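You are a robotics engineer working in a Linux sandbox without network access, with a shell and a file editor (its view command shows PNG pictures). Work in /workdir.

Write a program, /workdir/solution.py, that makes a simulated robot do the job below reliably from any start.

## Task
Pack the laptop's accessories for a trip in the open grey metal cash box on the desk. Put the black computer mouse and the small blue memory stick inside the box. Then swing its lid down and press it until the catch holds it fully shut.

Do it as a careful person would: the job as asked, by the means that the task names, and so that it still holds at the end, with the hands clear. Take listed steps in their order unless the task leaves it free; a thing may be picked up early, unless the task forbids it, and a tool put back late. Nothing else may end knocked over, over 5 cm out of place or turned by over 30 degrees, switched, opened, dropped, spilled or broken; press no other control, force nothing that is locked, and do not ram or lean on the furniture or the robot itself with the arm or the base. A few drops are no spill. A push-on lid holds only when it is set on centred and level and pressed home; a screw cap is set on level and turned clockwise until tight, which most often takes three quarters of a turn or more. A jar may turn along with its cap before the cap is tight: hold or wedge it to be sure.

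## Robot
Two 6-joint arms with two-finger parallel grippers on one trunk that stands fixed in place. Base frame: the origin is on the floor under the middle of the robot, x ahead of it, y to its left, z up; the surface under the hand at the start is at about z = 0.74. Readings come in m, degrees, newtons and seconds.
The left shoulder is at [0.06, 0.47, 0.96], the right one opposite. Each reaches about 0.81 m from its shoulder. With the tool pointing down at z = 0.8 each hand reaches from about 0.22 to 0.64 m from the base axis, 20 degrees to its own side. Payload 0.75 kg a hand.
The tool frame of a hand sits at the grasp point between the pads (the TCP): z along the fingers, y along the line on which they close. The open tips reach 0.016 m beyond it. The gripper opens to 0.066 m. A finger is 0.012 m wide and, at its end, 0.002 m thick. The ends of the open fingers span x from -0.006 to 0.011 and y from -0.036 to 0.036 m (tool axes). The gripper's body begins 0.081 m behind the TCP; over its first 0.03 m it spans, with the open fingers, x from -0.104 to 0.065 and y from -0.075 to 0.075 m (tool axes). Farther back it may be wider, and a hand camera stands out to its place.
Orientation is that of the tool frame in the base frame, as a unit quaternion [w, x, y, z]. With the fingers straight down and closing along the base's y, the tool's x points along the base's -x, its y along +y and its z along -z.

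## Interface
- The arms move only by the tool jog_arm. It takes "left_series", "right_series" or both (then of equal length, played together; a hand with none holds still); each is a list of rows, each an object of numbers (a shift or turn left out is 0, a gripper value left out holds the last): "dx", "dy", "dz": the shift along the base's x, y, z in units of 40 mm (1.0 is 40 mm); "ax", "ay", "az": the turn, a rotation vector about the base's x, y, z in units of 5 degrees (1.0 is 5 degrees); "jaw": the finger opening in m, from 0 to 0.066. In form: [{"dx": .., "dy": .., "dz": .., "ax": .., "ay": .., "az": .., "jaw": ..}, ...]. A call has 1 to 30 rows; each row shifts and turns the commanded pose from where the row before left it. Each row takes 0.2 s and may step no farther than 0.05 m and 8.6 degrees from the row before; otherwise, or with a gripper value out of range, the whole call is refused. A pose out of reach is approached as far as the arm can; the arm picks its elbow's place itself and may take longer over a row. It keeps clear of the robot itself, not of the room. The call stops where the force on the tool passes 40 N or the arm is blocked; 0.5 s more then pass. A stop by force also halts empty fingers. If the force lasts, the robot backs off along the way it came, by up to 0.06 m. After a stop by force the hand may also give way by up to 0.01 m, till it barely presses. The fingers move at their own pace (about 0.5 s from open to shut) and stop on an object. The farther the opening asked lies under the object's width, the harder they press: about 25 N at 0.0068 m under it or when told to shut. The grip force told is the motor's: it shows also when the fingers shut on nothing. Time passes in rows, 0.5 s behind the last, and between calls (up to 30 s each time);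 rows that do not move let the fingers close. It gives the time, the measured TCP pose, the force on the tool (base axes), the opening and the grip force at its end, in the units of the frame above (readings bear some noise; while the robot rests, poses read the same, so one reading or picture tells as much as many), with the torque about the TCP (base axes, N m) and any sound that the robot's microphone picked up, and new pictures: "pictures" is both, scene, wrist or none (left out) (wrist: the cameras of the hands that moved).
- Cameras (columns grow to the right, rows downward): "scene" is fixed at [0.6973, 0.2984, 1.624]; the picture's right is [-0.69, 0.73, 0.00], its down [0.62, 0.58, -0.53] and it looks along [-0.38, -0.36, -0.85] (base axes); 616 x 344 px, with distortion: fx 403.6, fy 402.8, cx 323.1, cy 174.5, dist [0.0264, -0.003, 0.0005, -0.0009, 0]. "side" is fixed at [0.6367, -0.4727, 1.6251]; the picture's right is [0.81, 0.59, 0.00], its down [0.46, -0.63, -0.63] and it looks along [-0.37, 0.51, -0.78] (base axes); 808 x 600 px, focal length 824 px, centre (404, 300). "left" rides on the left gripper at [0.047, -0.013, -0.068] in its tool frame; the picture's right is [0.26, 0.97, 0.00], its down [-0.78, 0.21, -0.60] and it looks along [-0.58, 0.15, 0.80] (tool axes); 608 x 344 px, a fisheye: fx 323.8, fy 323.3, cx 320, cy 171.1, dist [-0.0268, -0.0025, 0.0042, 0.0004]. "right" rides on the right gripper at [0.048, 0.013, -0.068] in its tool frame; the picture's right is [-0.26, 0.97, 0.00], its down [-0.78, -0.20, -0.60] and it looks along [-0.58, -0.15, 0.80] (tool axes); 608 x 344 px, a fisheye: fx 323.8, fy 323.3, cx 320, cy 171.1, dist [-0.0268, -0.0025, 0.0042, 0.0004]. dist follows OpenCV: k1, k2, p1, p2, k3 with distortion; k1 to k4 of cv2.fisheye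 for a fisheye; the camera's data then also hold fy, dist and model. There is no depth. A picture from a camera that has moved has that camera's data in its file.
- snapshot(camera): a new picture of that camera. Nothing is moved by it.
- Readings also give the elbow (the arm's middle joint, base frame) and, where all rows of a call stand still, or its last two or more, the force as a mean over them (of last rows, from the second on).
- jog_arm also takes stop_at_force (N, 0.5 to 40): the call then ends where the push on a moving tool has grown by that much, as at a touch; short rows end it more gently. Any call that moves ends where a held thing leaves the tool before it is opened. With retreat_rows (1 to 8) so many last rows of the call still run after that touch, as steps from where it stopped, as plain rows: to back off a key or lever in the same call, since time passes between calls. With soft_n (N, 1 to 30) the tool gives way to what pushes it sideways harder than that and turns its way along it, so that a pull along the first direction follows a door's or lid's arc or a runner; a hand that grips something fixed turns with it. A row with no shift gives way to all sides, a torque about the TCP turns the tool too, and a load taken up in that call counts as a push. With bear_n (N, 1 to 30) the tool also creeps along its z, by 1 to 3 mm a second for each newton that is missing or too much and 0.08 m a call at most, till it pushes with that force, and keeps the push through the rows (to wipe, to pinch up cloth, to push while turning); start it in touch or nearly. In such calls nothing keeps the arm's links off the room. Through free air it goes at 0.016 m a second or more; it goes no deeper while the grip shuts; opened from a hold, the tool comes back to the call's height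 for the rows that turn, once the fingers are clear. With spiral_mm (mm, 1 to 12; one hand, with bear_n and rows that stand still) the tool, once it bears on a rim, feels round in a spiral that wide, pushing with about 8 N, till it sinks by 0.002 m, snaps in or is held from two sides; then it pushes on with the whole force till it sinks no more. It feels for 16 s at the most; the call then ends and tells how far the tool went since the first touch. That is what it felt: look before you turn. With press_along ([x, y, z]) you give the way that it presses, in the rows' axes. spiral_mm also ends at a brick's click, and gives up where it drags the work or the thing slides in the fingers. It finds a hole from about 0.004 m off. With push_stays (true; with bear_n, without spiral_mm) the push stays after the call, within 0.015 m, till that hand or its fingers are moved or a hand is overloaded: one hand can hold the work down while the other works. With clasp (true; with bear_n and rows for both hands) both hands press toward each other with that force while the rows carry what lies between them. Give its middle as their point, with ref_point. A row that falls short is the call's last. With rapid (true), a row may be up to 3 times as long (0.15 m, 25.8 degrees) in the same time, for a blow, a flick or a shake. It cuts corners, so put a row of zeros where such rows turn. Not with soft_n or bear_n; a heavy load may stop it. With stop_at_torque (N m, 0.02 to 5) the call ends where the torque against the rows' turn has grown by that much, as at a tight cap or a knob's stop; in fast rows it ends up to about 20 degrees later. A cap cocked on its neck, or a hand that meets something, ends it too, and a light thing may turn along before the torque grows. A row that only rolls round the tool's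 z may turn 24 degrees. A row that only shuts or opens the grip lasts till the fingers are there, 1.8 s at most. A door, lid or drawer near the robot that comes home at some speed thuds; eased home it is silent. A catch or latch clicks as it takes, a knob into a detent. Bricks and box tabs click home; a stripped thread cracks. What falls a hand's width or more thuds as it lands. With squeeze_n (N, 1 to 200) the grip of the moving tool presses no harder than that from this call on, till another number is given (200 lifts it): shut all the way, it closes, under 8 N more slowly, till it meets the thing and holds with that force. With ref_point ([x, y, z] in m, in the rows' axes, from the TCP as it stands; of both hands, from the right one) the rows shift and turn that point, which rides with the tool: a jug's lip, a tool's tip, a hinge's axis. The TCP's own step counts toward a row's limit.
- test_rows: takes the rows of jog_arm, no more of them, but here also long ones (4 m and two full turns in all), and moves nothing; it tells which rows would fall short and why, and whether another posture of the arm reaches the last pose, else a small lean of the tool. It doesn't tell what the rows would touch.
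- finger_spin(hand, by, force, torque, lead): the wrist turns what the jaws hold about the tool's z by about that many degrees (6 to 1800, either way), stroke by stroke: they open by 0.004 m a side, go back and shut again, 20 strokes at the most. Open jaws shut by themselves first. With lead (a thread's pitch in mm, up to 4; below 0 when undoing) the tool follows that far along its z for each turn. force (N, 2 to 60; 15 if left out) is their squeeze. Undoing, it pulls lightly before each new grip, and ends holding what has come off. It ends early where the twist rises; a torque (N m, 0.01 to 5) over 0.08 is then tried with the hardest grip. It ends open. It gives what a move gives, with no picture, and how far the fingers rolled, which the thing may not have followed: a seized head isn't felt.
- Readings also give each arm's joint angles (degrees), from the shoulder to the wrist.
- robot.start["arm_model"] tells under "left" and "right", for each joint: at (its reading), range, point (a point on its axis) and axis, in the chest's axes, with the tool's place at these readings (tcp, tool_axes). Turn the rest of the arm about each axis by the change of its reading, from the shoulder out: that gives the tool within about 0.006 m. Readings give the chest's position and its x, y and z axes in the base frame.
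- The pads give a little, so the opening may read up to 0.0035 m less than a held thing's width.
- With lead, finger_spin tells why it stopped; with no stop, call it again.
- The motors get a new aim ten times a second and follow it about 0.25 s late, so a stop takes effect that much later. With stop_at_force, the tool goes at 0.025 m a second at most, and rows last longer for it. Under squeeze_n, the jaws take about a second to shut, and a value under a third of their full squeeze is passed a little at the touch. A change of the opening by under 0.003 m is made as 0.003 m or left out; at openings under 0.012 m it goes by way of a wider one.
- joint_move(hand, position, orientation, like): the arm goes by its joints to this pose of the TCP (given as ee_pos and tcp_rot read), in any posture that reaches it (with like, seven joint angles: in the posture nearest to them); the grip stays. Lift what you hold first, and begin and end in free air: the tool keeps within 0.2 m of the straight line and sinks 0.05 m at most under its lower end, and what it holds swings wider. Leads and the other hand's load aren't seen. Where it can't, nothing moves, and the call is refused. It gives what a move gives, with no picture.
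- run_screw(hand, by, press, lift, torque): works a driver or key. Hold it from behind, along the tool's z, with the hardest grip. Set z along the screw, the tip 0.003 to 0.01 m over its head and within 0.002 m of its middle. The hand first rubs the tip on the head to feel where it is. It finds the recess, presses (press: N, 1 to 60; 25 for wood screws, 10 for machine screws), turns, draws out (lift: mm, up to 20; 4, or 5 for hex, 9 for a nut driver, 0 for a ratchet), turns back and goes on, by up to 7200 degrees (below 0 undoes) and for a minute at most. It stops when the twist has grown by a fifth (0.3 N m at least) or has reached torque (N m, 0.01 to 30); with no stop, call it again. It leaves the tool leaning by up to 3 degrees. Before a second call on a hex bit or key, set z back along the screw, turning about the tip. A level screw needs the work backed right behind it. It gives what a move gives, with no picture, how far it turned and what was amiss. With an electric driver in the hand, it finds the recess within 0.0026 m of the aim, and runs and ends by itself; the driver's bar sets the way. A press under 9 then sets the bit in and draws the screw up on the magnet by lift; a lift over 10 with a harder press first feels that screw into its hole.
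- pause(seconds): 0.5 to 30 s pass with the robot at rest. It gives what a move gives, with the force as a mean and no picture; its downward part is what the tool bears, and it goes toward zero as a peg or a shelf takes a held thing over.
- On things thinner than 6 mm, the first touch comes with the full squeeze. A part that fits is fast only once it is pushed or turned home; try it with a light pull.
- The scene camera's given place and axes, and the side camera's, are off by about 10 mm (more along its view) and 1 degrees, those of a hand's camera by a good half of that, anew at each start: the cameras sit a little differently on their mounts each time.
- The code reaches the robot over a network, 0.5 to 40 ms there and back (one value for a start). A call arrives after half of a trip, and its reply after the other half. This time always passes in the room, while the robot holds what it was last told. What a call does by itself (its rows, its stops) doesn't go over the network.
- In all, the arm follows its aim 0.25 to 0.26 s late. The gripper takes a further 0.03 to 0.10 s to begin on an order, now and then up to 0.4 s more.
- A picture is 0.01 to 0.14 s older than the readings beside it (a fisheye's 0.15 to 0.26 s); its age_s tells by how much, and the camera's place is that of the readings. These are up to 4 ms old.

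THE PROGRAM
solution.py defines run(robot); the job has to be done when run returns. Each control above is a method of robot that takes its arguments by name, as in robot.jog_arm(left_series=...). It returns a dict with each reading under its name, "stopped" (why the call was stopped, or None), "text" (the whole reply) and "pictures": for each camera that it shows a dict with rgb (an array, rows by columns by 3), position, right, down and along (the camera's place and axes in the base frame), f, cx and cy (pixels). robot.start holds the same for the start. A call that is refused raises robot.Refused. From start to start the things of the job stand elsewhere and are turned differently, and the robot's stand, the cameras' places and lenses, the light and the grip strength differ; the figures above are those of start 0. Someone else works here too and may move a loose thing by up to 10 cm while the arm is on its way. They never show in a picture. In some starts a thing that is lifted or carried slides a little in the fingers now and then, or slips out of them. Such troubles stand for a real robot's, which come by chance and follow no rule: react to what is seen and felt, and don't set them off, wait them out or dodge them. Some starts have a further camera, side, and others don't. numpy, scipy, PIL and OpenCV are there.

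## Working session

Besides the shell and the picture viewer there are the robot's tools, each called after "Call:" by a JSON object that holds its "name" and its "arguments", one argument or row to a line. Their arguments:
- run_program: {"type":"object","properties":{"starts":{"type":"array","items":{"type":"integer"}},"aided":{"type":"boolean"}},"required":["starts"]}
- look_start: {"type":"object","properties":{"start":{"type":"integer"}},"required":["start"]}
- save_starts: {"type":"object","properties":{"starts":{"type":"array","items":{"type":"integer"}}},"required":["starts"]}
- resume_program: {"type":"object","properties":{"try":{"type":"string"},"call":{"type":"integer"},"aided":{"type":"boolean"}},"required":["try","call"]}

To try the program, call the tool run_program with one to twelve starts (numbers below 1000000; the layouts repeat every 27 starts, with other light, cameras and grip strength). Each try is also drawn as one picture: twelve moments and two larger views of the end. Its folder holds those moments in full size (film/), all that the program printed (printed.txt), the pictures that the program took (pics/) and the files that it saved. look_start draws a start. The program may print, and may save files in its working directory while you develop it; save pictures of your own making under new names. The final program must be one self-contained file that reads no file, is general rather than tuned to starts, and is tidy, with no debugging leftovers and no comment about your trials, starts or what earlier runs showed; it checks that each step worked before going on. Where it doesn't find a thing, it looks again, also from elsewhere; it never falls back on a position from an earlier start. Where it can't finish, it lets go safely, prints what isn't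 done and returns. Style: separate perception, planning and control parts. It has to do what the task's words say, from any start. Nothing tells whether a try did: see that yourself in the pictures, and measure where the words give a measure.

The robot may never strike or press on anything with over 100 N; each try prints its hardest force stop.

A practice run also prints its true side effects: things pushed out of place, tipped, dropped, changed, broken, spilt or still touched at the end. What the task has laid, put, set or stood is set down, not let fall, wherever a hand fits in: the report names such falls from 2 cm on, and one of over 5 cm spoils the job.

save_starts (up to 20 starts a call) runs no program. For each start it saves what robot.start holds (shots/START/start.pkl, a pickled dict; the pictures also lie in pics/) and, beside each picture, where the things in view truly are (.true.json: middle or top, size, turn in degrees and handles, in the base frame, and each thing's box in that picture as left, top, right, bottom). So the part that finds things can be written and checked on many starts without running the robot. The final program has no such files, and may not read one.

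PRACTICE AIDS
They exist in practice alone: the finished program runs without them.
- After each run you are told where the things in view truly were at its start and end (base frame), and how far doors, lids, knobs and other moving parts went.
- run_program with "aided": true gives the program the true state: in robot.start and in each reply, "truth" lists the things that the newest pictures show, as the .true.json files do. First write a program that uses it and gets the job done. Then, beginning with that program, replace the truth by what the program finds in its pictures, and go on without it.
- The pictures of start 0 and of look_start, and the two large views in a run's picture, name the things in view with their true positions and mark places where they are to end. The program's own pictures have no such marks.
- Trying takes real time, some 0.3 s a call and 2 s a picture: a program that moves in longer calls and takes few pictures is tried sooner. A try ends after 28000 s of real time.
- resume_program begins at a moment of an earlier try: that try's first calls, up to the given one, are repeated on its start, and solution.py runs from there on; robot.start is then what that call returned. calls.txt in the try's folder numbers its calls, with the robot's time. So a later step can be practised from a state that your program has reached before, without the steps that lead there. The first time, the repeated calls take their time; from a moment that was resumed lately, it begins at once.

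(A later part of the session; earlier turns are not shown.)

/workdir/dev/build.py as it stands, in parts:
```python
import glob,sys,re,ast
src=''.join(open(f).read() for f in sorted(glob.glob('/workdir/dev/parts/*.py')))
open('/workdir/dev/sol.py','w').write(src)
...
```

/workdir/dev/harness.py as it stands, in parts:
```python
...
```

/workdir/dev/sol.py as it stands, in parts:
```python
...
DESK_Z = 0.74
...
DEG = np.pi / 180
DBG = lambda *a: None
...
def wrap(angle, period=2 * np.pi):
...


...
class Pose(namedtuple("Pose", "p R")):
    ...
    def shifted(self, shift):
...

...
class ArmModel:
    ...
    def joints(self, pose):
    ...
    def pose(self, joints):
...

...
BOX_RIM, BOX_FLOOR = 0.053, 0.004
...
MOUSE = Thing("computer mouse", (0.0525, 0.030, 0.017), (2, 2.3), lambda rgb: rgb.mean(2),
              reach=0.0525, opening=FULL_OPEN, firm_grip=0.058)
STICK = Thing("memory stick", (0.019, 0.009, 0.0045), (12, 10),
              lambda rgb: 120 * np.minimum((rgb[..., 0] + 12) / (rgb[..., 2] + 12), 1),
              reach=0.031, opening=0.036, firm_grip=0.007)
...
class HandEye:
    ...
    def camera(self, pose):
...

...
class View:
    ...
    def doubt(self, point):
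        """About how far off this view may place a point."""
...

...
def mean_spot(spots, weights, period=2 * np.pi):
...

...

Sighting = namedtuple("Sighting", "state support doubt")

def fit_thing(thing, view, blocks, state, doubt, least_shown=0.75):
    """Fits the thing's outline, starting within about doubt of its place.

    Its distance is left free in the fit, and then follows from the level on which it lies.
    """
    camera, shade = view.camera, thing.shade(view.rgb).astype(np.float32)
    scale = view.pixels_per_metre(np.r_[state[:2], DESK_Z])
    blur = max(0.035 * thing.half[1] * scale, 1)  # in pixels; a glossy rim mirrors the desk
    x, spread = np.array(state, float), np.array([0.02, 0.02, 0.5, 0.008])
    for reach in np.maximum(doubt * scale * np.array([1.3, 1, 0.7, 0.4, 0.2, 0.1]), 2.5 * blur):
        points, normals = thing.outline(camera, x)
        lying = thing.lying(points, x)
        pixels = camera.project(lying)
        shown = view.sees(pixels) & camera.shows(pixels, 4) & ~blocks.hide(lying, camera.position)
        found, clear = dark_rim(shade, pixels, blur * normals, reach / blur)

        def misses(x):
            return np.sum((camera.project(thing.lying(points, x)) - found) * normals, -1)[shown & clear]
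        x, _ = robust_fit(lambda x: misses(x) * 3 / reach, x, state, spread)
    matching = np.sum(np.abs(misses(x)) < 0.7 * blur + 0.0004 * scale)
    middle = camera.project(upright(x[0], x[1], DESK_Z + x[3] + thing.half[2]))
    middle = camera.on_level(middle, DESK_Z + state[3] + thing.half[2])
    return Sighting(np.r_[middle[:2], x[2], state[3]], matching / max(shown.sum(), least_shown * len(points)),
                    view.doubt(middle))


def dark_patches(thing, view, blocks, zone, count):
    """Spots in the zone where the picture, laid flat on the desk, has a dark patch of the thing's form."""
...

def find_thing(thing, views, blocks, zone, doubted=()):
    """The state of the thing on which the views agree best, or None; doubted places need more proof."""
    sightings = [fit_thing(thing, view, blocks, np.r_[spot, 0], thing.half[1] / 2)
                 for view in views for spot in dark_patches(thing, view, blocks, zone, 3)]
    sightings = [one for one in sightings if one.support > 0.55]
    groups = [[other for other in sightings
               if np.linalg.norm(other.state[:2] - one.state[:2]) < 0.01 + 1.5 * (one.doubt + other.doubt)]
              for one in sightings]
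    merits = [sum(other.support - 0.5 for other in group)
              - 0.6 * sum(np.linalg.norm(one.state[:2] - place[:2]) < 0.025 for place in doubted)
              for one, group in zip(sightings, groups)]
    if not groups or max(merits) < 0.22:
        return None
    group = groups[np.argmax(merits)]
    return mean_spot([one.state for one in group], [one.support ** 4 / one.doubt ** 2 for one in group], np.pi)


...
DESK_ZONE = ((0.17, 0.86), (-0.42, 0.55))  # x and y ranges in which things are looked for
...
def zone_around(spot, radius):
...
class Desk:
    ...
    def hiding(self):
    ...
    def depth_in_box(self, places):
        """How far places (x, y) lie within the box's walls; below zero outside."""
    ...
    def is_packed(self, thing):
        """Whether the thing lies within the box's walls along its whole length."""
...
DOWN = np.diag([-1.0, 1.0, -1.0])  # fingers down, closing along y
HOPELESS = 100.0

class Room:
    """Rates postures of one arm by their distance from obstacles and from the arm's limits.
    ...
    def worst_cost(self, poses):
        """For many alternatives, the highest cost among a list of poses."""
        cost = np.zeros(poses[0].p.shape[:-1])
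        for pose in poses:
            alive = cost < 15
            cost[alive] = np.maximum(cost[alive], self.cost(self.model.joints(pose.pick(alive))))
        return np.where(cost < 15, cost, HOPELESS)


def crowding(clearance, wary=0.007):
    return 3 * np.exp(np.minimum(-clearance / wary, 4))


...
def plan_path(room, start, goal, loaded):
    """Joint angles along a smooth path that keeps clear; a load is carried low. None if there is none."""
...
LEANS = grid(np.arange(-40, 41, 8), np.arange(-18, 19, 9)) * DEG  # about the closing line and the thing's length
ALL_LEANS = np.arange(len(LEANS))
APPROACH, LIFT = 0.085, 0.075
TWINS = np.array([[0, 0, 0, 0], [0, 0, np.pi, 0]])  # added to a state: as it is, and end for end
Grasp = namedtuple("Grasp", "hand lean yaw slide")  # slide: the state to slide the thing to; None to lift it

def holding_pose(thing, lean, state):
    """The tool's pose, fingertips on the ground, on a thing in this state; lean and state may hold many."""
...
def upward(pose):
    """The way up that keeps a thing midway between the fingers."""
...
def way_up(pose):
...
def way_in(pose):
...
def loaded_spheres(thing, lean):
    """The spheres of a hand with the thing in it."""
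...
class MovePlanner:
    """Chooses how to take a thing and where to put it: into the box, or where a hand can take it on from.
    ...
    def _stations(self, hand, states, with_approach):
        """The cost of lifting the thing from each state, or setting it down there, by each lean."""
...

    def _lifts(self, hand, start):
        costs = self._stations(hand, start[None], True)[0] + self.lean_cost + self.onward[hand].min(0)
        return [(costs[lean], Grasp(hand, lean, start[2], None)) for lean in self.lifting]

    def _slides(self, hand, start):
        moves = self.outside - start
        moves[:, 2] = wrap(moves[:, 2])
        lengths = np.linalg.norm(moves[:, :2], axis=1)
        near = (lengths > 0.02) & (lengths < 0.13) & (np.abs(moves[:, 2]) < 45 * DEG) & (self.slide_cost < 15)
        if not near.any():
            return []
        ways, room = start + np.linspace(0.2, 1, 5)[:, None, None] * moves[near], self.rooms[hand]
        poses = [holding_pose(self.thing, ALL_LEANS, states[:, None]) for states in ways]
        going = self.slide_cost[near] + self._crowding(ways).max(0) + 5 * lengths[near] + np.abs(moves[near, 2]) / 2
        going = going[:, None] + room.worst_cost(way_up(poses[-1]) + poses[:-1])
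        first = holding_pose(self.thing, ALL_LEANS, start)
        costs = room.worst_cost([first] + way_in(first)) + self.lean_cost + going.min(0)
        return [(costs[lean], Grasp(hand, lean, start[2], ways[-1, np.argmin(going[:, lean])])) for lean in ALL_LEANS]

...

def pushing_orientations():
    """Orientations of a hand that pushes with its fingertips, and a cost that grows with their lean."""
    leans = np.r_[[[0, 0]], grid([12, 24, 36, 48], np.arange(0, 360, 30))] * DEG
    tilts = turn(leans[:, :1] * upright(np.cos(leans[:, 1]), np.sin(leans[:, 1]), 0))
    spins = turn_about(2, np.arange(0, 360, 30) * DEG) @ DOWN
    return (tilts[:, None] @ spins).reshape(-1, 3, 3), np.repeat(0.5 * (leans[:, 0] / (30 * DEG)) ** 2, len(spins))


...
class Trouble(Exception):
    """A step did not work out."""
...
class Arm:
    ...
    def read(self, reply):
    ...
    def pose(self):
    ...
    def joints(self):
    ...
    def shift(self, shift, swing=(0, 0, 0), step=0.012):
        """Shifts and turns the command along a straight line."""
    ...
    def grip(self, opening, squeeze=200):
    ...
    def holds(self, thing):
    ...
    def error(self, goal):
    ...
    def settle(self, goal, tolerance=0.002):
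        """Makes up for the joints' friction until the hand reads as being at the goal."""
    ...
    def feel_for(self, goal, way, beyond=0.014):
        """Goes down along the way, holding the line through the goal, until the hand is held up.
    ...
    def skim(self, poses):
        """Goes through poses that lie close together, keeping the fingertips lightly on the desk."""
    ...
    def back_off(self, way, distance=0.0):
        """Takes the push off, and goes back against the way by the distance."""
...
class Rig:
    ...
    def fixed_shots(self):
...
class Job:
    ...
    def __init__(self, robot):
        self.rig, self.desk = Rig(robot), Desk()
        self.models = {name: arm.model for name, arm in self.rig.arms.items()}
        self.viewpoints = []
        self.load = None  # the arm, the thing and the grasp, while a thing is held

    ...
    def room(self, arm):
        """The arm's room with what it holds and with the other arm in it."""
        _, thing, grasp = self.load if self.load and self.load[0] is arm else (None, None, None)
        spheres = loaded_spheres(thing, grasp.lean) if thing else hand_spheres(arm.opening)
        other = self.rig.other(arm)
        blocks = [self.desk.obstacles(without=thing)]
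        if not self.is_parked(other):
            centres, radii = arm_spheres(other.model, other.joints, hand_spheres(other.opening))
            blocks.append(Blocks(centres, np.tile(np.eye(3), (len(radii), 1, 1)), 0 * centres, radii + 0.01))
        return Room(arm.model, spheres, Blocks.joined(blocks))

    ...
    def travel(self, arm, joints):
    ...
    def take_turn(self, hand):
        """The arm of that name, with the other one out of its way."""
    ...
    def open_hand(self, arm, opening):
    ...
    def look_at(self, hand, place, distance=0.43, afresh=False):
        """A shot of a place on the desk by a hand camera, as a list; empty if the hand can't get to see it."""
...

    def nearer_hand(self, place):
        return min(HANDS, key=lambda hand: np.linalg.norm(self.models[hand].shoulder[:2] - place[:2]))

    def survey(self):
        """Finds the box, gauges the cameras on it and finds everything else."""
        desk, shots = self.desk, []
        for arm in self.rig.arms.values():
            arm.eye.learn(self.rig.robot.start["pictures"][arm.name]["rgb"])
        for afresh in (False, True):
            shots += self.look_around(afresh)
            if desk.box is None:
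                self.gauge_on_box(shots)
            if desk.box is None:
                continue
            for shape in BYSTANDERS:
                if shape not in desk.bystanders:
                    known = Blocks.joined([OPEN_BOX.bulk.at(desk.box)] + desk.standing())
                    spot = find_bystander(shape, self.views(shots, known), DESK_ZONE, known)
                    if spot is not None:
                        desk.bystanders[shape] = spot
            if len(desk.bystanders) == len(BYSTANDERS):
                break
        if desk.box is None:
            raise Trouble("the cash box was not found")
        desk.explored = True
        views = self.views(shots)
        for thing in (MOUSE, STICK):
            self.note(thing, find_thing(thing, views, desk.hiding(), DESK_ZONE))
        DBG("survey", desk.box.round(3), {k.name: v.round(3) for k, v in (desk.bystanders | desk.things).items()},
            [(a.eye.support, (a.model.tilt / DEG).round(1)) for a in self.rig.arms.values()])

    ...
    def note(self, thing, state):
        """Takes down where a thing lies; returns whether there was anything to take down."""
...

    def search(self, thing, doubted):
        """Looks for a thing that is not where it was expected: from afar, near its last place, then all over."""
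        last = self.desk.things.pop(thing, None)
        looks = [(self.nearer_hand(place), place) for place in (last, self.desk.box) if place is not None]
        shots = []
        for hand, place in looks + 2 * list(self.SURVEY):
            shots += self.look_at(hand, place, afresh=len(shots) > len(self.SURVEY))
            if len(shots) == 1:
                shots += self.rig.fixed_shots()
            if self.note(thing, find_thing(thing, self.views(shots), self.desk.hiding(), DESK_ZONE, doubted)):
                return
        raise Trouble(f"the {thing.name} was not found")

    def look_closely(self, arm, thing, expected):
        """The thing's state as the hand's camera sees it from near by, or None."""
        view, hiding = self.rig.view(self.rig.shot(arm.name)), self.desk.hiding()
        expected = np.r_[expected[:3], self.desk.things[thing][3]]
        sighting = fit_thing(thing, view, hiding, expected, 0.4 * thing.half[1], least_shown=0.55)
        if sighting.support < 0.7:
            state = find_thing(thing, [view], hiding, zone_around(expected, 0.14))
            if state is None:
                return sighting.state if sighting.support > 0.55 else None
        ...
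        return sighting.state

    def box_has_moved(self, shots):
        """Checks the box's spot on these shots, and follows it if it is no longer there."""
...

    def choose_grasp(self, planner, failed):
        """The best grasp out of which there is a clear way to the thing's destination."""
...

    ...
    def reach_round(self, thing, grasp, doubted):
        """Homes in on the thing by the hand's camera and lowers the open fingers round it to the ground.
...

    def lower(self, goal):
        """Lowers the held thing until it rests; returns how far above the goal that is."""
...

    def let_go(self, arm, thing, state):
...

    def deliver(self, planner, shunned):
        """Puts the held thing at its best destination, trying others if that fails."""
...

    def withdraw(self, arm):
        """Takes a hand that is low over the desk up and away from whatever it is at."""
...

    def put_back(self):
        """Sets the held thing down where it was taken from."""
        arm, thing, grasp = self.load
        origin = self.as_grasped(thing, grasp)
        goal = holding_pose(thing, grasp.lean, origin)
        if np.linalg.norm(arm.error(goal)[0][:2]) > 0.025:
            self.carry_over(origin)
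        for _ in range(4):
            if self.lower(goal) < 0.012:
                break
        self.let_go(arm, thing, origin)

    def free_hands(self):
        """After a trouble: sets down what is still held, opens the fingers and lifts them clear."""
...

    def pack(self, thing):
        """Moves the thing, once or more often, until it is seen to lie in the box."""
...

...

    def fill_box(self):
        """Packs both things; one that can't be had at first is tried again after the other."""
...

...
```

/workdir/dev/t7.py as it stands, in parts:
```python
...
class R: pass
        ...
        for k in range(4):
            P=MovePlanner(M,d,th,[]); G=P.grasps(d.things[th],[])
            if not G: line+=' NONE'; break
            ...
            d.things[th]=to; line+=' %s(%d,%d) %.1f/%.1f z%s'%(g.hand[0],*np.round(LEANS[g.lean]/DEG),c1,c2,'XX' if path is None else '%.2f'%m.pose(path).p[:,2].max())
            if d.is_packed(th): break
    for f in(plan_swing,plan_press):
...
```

View /workdir/pics/log.png

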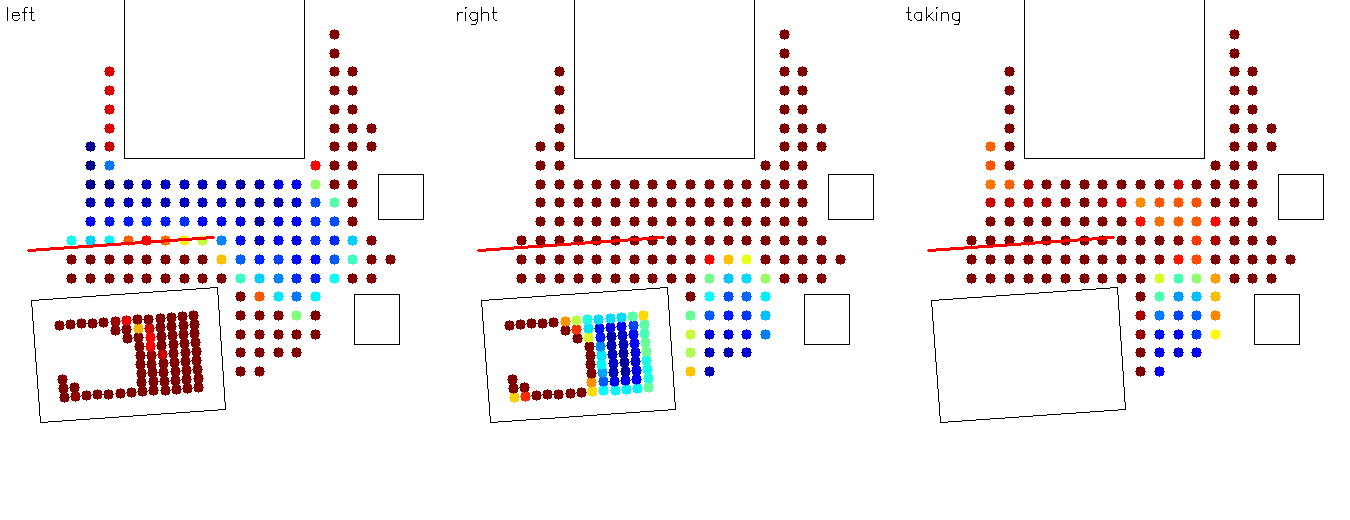

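```bash
cd /workdir/dev && python - <<'EOF'
def edit(name,*pairs):
    p='/workdir/dev/parts/'+name; s=open(p).read()
    for a,b in pairs:
        if isinstance(a,tuple): i=s.index(a[0]); j=s.index(a[1],i) if a[1] else len(s); s=s[:i]+b+s[j:]
        else: assert a in s,a; s=s.replace(a,b)
    open(p,'w').write(s)
open('/workdir/dev/ed.py','w').write('''def edit(name,*pairs):
    p='/workdir/dev/parts/'+name; s=open(p).read()
    for a,b in pairs:
        if isinstance(a,tuple): i=s.index(a[0]); j=s.index(a[1],i) if a[1] else len(s); s=s[:i]+b+s[j:]
        else: assert a in s,a; s=s.replace(a,b)
    open(p,'w').write(s)
''')
edit('15_models.py',("(rgb[..., 2] + 12), 1),","(rgb[..., 2] + 12), 1) ** 2,"))
edit('24_things.py',(('def find_thing(',None),'''def sight_thing(thing, views, blocks, zone):
    """All places in the zone at which one of the views seems to show the thing."""
    sightings = [fit_thing(thing, view, blocks, np.r_[spot, 0], thing.half[1] / 2)
                 for view in views for spot in dark_patches(thing, view, blocks, zone, 3)]
    return [sighting for sighting in sightings if sighting.support > 0.55]


def agreed_state(sightings, witnesses):
    """The state on which the sightings agree best, if they do so from that many viewpoints; else None."""
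    best, most = None, 0.2
    for one in sightings:
        group = [other for other in sightings
                 if np.linalg.norm(other.state[:2] - one.state[:2]) < 0.01 + 1.5 * (one.doubt + other.doubt)]
        merit = sum(other.support - 0.5 for other in group)
        apart = [all(np.linalg.norm(other.eye - earlier.eye) > 0.06 for earlier in group[:i])
                 for i, other in enumerate(group)]
        if merit > most and sum(apart) >= witnesses:
            best, most = group, merit
    return best and mean_spot([one.state for one in best], [one.support ** 4 / one.doubt ** 2 for one in best], np.pi)
'''),('"state support doubt")','"state support doubt eye")'),("view.doubt(middle))","view.doubt(middle), camera.position)"))
edit('40_plan.py',
("HOPELESS = 100.0","BAD, HOPELESS = 30.0, 1000.0"),
("alive = cost < 15","alive = cost < BAD"),("np.where(cost < 15, cost, HOPELESS)","np.where(cost < BAD, cost, HOPELESS)"),
("    return 3 * np.exp(np.minimum(-clearance / wary, 4))","    nearness = np.exp(np.minimum(-clearance / wary, 4))\n    return 3 * nearness + 4 * nearness ** 2"),
('''Grasp = namedtuple("Grasp", "hand lean yaw slide")  # slide: the state to slide the thing to; None to lift it''','''Move = namedtuple("Move", "hand lean start end slides")  # start and end are states of the thing'''),
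("(self.slide_cost < 15)","(self.slide_cost < BAD)"),
(('    def _lifts(','    def _slides('),'''    def _lifts(self, hand, start):
        """By each lean, the best move into the box and the best one onto the desk, with their costs."""
        costs = self._stations(hand, start[None], True) + self.lean_cost + self.onward[hand]
        best = [(np.argmin(np.where(self.states[:, 3] == level, costs[:, lean], np.inf)), lean)
                for level in (BOX_FLOOR, 0.0) for lean in self.lifting]
        return [(costs[end, lean], Move(hand, lean, start, self.states[end], False)) for end, lean in best]

'''),
(('        return [(costs[lean], Grasp(hand, lean, start[2], ways','def pushing_orientations'),'''        return [(costs[lean], Move(hand, lean, start, ways[-1, np.argmin(going[:, lean])], True)) for lean in ALL_LEANS]

    def _carrying_cost(self, move):
        """Grows with the height to which the thing has to be taken on its way."""
        if move.slides:
            return 0.0
        model = self.rooms[move.hand].model
        ends = [model.joints(way_up(holding_pose(self.thing, move.lean, end))[-1]) for end in (move.start, move.end)]
        path = plan_path(Room(model, loaded_spheres(self.thing, move.lean), self.obstacles), *ends, True)
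        return HOPELESS if path is None else 10 * max(model.pose(path).p[:, 2].max() - DESK_Z - 0.15, 0)

    def best_move(self, failed):
        """The best next move, or None; moves like ones that have failed at this place count as worse."""
        state = self.desk.things[self.thing]
        failed = [old for old in failed if np.linalg.norm(old.start[:2] - state[:2]) < 0.025]

        def rated(options):
            return [(cost + sum(likeness(old, move) for old in failed), move)
                    for hand in HANDS for start in state + TWINS for cost, move in options(hand, start)]

        moves = rated(self._lifts)
        if min(cost for cost, _ in moves) > self.slide_cost.min(initial=HOPELESS):
            moves += rated(self._slides)
        best, least = None, HOPELESS / 2
        for cost, move in sorted(moves, key=lambda pair: pair[0])[:16]:
            if cost < least - 0.2:
                cost += self._carrying_cost(move)
                if cost < least:
                    best, least = move, cost
        DBG("  options", round(least, 1))
        return best

    def with_best_end(self, move):
        """The move with the best state in which to set the held thing down; None if there is none."""
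        costs = self.onward[move.hand][:, move.lean]
        return move._replace(end=self.states[np.argmin(costs)]) if costs.min() < HOPELESS / 2 else None


def likeness(one, other):
    if one.slides != other.slides:
        return 0.0
    same_side = one.hand == other.hand and abs(wrap(one.start[2] - other.start[2])) < 30 * DEG
    return 1.5 if same_side and np.abs(LEANS[one.lean] - LEANS[other.lean]).max() < 10 * DEG else 0.5


'''))
edit('60_job.py',
("self.load = None  # the arm, the thing and the grasp, while a thing is held","self.load = None  # the arm, the thing and its move, while a thing is held"),
("_, thing, grasp = self.load if","_, thing, move = self.load if"),("loaded_spheres(thing, grasp.lean) if thing","loaded_spheres(thing, move.lean) if thing"),
('''        views = self.views(shots)
        for thing in (MOUSE, STICK):
            self.note(thing, find_thing(thing, views, desk.hiding(), DESK_ZONE))
''','''        for thing in (MOUSE, STICK):
            self.note(thing, agreed_state(self.sight(thing, shots), witnesses=2))
'''),
('''    def nearer_hand(self, place):
''','''    def sight(self, thing, shots, zone=DESK_ZONE):
        return sight_thing(thing, self.views(shots), self.desk.hiding(), zone)

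    def nearer_hand(self, place):
'''),
(('    def search(self','    def look_closely('),'''    def search(self, thing):
        """Looks for a thing near its last place, in the box and then all over, until two viewpoints agree on it."""
        last = self.desk.things.pop(thing, None)
        looks = [(self.nearer_hand(place), place) for place in (last, self.desk.box) if place is not None]
        sightings = []
        for count, (hand, place) in enumerate(looks + 2 * list(self.SURVEY)):
            shots = self.look_at(hand, place, afresh=count > len(self.SURVEY))
            news = self.sight(thing, shots + (self.rig.fixed_shots() if count < 2 else []))
            sightings += news
            hint = agreed_state(news, witnesses=1)
            if hint is not None and agreed_state(sightings, witnesses=2) is None:
                sightings += self.sight(thing, self.look_at(self.nearer_hand(hint), hint, distance=0.3, afresh=True))
            DBG("  search", count, [(one.state[:2].round(3), round(one.support, 2)) for one in sightings])
            if self.note(thing, agreed_state(sightings, witnesses=2)):
                return
        raise Trouble(f"the {thing.name} was not found")

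'''),
("state = find_thing(thing, [view], hiding, zone_around(expected, 0.14))","state = agreed_state(sight_thing(thing, [view], hiding, zone_around(expected, 0.14)), witnesses=1)"),
(('    def choose_grasp(','    def lower('),'''    def reach_round(self, thing, move):
        """Homes in on the thing by the hand's camera and lowers the open fingers round it to the ground.

        Returns the move with the thing's exact state as its start, or None if the thing lies elsewhere by now.
        """
        arm, state = self.take_turn(move.hand), move.start
        goal = holding_pose(thing, move.lean, state)
        self.open_hand(arm, thing.opening)
        self.travel(arm, arm.model.joints(way_in(goal)[-1]))
        for back in (APPROACH, 0.05, 0.036):
            arm.settle(goal.shifted(-back * goal.R[:, 2]), tolerance=0.004)
            state = self.look_closely(arm, thing, state)
            if not self.note(thing, state):
                raise Trouble(f"the {thing.name} is not where it was expected")
            if np.linalg.norm(state[:2] - move.start[:2]) > 0.02 or abs(wrap(state[2] - move.start[2])) > 12 * DEG:
                return None
            goal = holding_pose(thing, move.lean, state)
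        way = goal.R[:, 2]
        arm.settle(goal.shifted(-back * way), tolerance=0.0015)
        short = arm.feel_for(goal, way)
        DBG("  touch short %.1f" % (short * 1e3))
        arm.back_off(way)
        if short > 0.011:
            raise Trouble(f"the fingers did not get down beside the {thing.name}")
        return move._replace(start=state)

    def slide(self, thing, move):
        """Holds the thing lightly and slides it over the desk."""
        arm, way = self.rig.arms[move.hand], move.end - move.start
        DBG(" slide", way.round(3))
        count = int(max(np.linalg.norm(way[:2]) / 0.008, abs(way[2]) / (4 * DEG))) + 2
        arm.grip(0.0, squeeze=7)
        arm.skim([holding_pose(thing, move.lean, state) for state in np.linspace(move.start, move.end, count)])
        self.let_go(arm, thing, move.end)

    def lift(self, thing, move, leniency):
        """Grips the thing and lifts it, at first only a little to see that it stays in the fingers."""
        arm = self.rig.arms[move.hand]
        arm.grip(0.0)
        gripped, ground = arm.opening, arm.pose
        DBG("  grip", arm.opening)
        if not arm.holds(thing) or gripped < thing.firm_grip - leniency:
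            raise Trouble(f"the fingers got no firm grip on the {thing.name}")
        self.load = arm, thing, move
        for height in (0.014, LIFT):
            arm.settle(ground.shifted(height * upward(ground)), tolerance=0.008)
            DBG("  lift %.0f" % (arm.error(ground)[0][2] * -1e3), arm.opening)
            if not arm.holds(thing) or arm.opening < gripped - 0.0008 - leniency:
                raise Trouble(f"the {thing.name} slipped")

    def carry_over(self, state):
        """Takes the held thing to above the state; returns the pose in which it will rest there."""
        arm, thing, move = self.load
        goal = holding_pose(thing, move.lean, state)
        self.travel(arm, arm.model.joints(way_up(goal)[-1]))
        arm.settle(way_up(goal)[-1], tolerance=0.003)
        if not arm.holds(thing):
            raise Trouble(f"the {thing.name} slipped out")
        return goal

'''),
(('    def deliver(','    def withdraw('),'''    def deliver(self, shunned):
        """Puts the held thing at the end of its move, or at another place if that fails."""
        arm, thing, move = self.load
        for _ in range(4):
            DBG(" to", move.end.round(3), "in box" if self.desk.depth_in_box(move.end) > 0 else "relay")
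            goal = self.carry_over(move.end)
            if not self.box_has_moved(self.rig.fixed_shots()):
                short = self.lower(goal)
                if short < 0.02:
                    return self.let_go(arm, thing, move.end)
                print(f"Trying another place: the {thing.name} met something on its way down.")
                arm.shift((LIFT - short) * upward(goal))
                shunned.append(move.end)
            move = MovePlanner(self.models, self.desk, thing, shunned).with_best_end(move)
            if move is None:
                break
        raise Trouble(f"no place was found for the {thing.name}")

'''),
(('    def put_back(','    def free_hands('),'''    def put_back(self):
        """Sets the held thing down where it was taken from."""
        arm, thing, move = self.load
        goal = holding_pose(thing, move.lean, move.start)
        if np.linalg.norm(arm.error(goal)[0][:2]) > 0.025:
            self.carry_over(move.start)
        for _ in range(4):
            if self.lower(goal) < 0.012:
                break
        self.let_go(arm, thing, move.start)

'''),
(('    def pack(self','    def fill_box('),'''    def make_move(self, thing, move, leniency, shunned):
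        """Slides or carries the thing; returns whether it is known where it lies then."""
        move = self.reach_round(thing, move)
        if move is None:
            return True
        if move.slides:
            self.slide(thing, move)
        else:
            self.lift(thing, move, leniency)
            self.deliver(shunned)
        return self.note(thing, self.look_closely(self.rig.arms[move.hand], thing, self.desk.things[thing]))

    def pack(self, thing):
        """Moves the thing, once or more often, until it is seen to lie in the box."""
        tried, shunned, troubles, located = [], [], 0, thing in self.desk.things
        for _ in range(10):
            if not located:
                self.search(thing)
            if self.desk.is_packed(thing):
                return
            move = MovePlanner(self.models, self.desk, thing, shunned).best_move(tried)
            if move is None:
                raise Trouble(f"the {thing.name} lies where no hand can take it")
            DBG(thing.name, self.desk.things[thing].round(3), move.hand, (LEANS[move.lean] / DEG).round(), round(move.start[2] / DEG))
            tried.append(move)
            try:
                located = self.make_move(thing, move, 0.0008 * troubles, shunned)
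            except Trouble as trouble:
                print(f"Trying again: {trouble}.")
                self.free_hands()
                troubles, located = troubles + 1, False
        if not located or not self.desk.is_packed(thing):
            raise Trouble(f"the {thing.name} could not be put into the box")

    def check_contents(self):
        """Looks into the box, and takes down where both things lie."""
        shots = self.look_at(self.nearer_hand(self.desk.box), self.desk.box, distance=0.33)
        self.box_has_moved(shots + self.rig.fixed_shots())
        for thing in (MOUSE, STICK):
            state = agreed_state(self.sight(thing, shots, zone_around(self.desk.box, 0.15)), witnesses=1)
            DBG("  contents", thing.name, None if state is None else state.round(3))
            if not self.note(thing, state):
                self.search(thing)

'''))
edit('40_plan.py',("def best_move(self, failed):","def best_move(self, tried):"),("moves like ones that have failed at this place","moves like ones that were tried at this place"),
("failed = [old for old in failed if","tried = [old for old in tried if"),("for old in failed), move)","for old in tried), move)"))
edit('24_things.py',("    return best and mean_spot([one.state for one in best], [one.support ** 4 / one.doubt ** 2 for one in best], np.pi)","    if best is None:\n        return None\n    return mean_spot([one.state for one in best], [one.support ** 4 / one.doubt ** 2 for one in best], np.pi)"))
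s=open('/workdir/dev/t7.py').read()
a=s.index("            P=MovePlanner"); b=s.index("            if d.is_packed")
s=s[:a]+'''            P=MovePlanner(M,d,th,[]); g=P.best_move([])
            if not g: line+=' NONE'; break
            if g.slides: line+=' SLIDE %s(%d,%d) %s'%(g.hand[0],*np.round(LEANS[g.lean]/DEG),np.round((g.end-g.start)[:3]*[1e3,1e3,1/DEG]))
            else: line+=' %s(%d,%d) %.1f/%.1f h%.1f'%(g.hand[0],*np.round(LEANS[g.lean]/DEG),P._stations(g.hand,g.start[None],True)[0,g.lean],P._stations(g.hand,g.end[None],False)[0,g.lean],P._carrying_cost(g))
            d.things[th]=g.end
'''+s[b:]
open('/workdir/dev/t7.py','w').write(s)
EOF
python build.py; grep -n "grasp\b\|find_thing\|doubted" sol.py; (python t7.py $(seq 0 2 26) > /tmp/a.txt & python t7.py $(seq 1 2 25) > /tmp/b.txt; wait; cat /tmp/a.txt /tmp/b.txt | sort -n)
```

```text
0  | mouse l(-16,0) 1.7/0.3 h0.0 r(-32,0) 1.3/0.4 h0.4 | stick r(-8,0) 2.4/0.1 h0.4 | l 24 sl9 | r 0 sl36 15s
1  | mouse l(24,0) 0.1/0.5 h0.0 | stick l(16,0) 0.1/0.9 h0.0 | r 24 sl19 | l 12 sl12 10s
2  | mouse l(32,0) 0.9/1.0 h0.0 | stick l(8,0) 0.0/0.0 h0.0 r(-24,9) 0.4/0.9 h0.0 | r 24 sl17 | r 12 sl6 15s
3  | mouse l(16,0) 0.1/0.2 h0.0 | stick l(24,9) 0.1/0.7 h0.0 | r 24 sl17 | r 0 sl17 14s
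4  | mouse r(-24,0) 0.9/0.3 h0.0 | stick r(16,0) 0.2/0.1 h0.0 | r 36 sl20 | r 0 sl26 11s
5  | mouse l(-8,0) 1.0/0.2 h0.0 l(16,0) 0.0/0.6 h0.2 | stick l(16,0) 0.2/0.0 h0.0 r(-16,0) 0.3/0.1 h0.0 | l 24 sl5 | r 0 sl36 20s
6  | mouse SLIDE l(24,9) [-58. -35.   3.] l(16,0) 0.1/0.7 h0.0 | stick r(-24,0) 0.4/0.2 h0.0 | r 24 sl10 | r 0 sl18 12s
7  | mouse l(-16,0) 0.2/0.0 h0.0 r(-16,0) 0.3/0.1 h0.0 | stick l(16,9) 0.0/0.8 h0.0 | r 24 sl20 | r 0 sl12 16s
8  | mouse l(24,0) 3.0/1.8 h0.0 | stick l(-8,0) 0.5/0.1 h0.0 r(-32,9) 1.6/0.3 h1.2 | r 24 sl19 | r 0 sl14 17s
9  | mouse l(16,0) 0.6/0.6 h0.0 | stick l(32,9) 0.1/0.7 h0.0 | r 24 sl10 | l 12 sl14 10s
10  | mouse SLIDE l(-16,18) [-31.   9. -33.] l(24,0) 1.7/1.8 h0.5 | stick r(16,9) 1.1/0.1 h0.0 | l 36 sl8 | r 0 sl33 11s
11  | mouse l(24,0) 0.1/0.3 h0.0 | stick l(16,-9) 0.2/0.1 h0.0 r(8,0) 0.1/0.1 h0.0 | r 24 sl9 | r 0 sl32 21s
12  | mouse r(-32,0) 0.6/0.4 h0.0 | stick r(16,9) 0.3/0.1 h0.0 | r 24 sl10 | r 0 sl16 15s
13  | mouse l(16,0) 0.1/0.3 h0.0 | stick l(8,0) 0.0/0.5 h0.0 | r 24 sl19 | l 0 sl12 14s
14  | mouse r(32,0) 1.2/0.4 h0.0 | stick l(8,0) 0.0/0.0 h0.0 r(-16,0) 0.0/0.1 h0.0 | r 36 sl6 | r 0 sl17 14s
15  | mouse l(8,0) 0.1/0.0 h0.0 r(-8,0) 0.2/0.1 h0.0 | stick r(-8,9) 1.1/0.0 h0.0 | r 24 sl9 | r 0 sl18 15s
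16  | mouse l(-8,0) 0.0/0.4 h0.0 | stick l(8,-9) 0.0/0.3 h0.0 | r 24 sl13 | r 0 sl21 10s
17  | mouse l(0,0) 0.0/0.1 h0.0 r(-16,0) 0.2/0.2 h0.0 | stick r(0,-9) 2.8/0.1 h0.0 | r 24 sl7 | r 12 sl14 14s
18  | mouse l(16,0) 0.0/0.4 h0.0 | stick l(24,-9) 0.0/1.8 h0.0 | r 24 sl9 | r 0 sl33 12s
19  | mouse l(24,0) 0.0/0.5 h0.0 | stick l(32,9) 0.0/0.7 h0.0 | r 24 sl18 | r 0 sl12 14s
20  | mouse l(-16,0) 0.3/0.6 h0.0 | stick r(8,0) 0.2/0.1 h0.0 | r 48 sl10 | r 0 sl24 12s
21  | mouse l(-8,0) 0.0/0.0 h0.0 r(-8,0) 0.1/0.1 h0.0 | stick r(0,-9) 0.2/0.1 h0.0 | r 24 sl26 | r 0 sl27 16s
22  | mouse SLIDE l(-8,-9) [-14. -21. -18.] l(-8,0) 1.2/2.2 h0.4 | stick l(32,-9) 0.6/2.0 h0.1 r(24,-9) 1.3/0.2 h0.0 | l 24 sl10 | r 0 sl33 18s
23  | mouse l(8,0) 0.3/0.0 h0.0 r(0,0) 0.1/0.1 h0.0 | stick r(-16,9) 0.4/0.1 h0.0 | r 24 sl23 | r 0 sl14 21s
24  | mouse l(8,0) 0.1/0.0 h0.0 r(-8,0) 0.0/0.1 h0.0 | stick r(-8,-9) 0.2/0.1 h0.0 | r 48 sl2 | r 0 sl35 18s
25  | mouse l(16,0) 0.0/0.5 h0.0 | stick l(16,0) 0.5/0.0 h0.0 r(32,-9) 0.9/0.3 h0.0 | r 48 sl7 | r 0 sl24 9s
26  | mouse l(8,0) 0.3/0.2 h0.0 | stick l(16,0) 0.0/0.3 h0.0 | r 24 sl16 | l 0 sl15 11s
```

```bash
cd /workdir; ls dev dev/parts runs | head -100; wc -l dev/parts/*.py; cat solution.py
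```

```text
dev:
__pycache__
bl.pkl
boxfit0.py
boxfit1.py
brief.sh
build.py
c_new.pkl
c_old.pkl
cal.pkl
calls.py
close.pkl
closeset.py
closeshow.py
closesize.py
closetest.py
closeup.py
devrun.py
ed.py
feelstat.py
final.py
fingerfit.py
g.pkl
gripstat.py
handerr.pkl
handerr.py
harness.py
inhand.py
lib.py
list.py
mont.py
mouseprof.py
parts
proffit.py
reach.py
replay.py
showlog.py
sol.py
surv.py
t1.py
t10.py
t2.py
t3.py
t4.py
t5.py
t6.py
t7.py
t8.py
t9.py
truth.py

dev/parts:
00_head.py
10_geom.py
15_models.py
20_views.py
22_shapes.py
24_things.py
30_desk.py
40_plan.py
50_control.py
60_job.py

runs:
003_start0
004_start0
005_start3
006_start1
006_start12
006_start6
007_start0
007_start10
007_start14
007_start2
007_start22
007_start24
007_start4
007_start5
007_start7
007_start9
008_start3
009_start54
009_start55
009_start59
009_start64
009_start76
009_start78
010_start0
011_start103
011_start56
011_start59
011_start60
011_start61
011_start91
012_start43
012_start52
012_start53
013_start43
014_start52
015_start108
   19 dev/parts/00_head.py
  247 dev/parts/10_geom.py
  182 dev/parts/15_models.py
  201 dev/parts/20_views.py
  127 dev/parts/22_shapes.py
   80 dev/parts/24_things.py
   73 dev/parts/30_desk.py
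  313 dev/parts/40_plan.py
  208 dev/parts/50_control.py
  455 dev/parts/60_job.py
 1905 total
import sys
sys.path.insert(0,'/workdir/dev')
import sol,time
from harness import Logged
HIDE=()
def run(robot):
    robot=Logged(robot,HIDE); f=open('dbg.txt','w')
    def dbg(*a): print('[%d]'%(len(robot.log)-1),*a,file=f,flush=True)
    sol.DBG=dbg
    def pr(*a): dbg('PRINT',*a); print(*a)
    sol.print=pr
    try: sol.run(robot)
    finally: robot.save()
```

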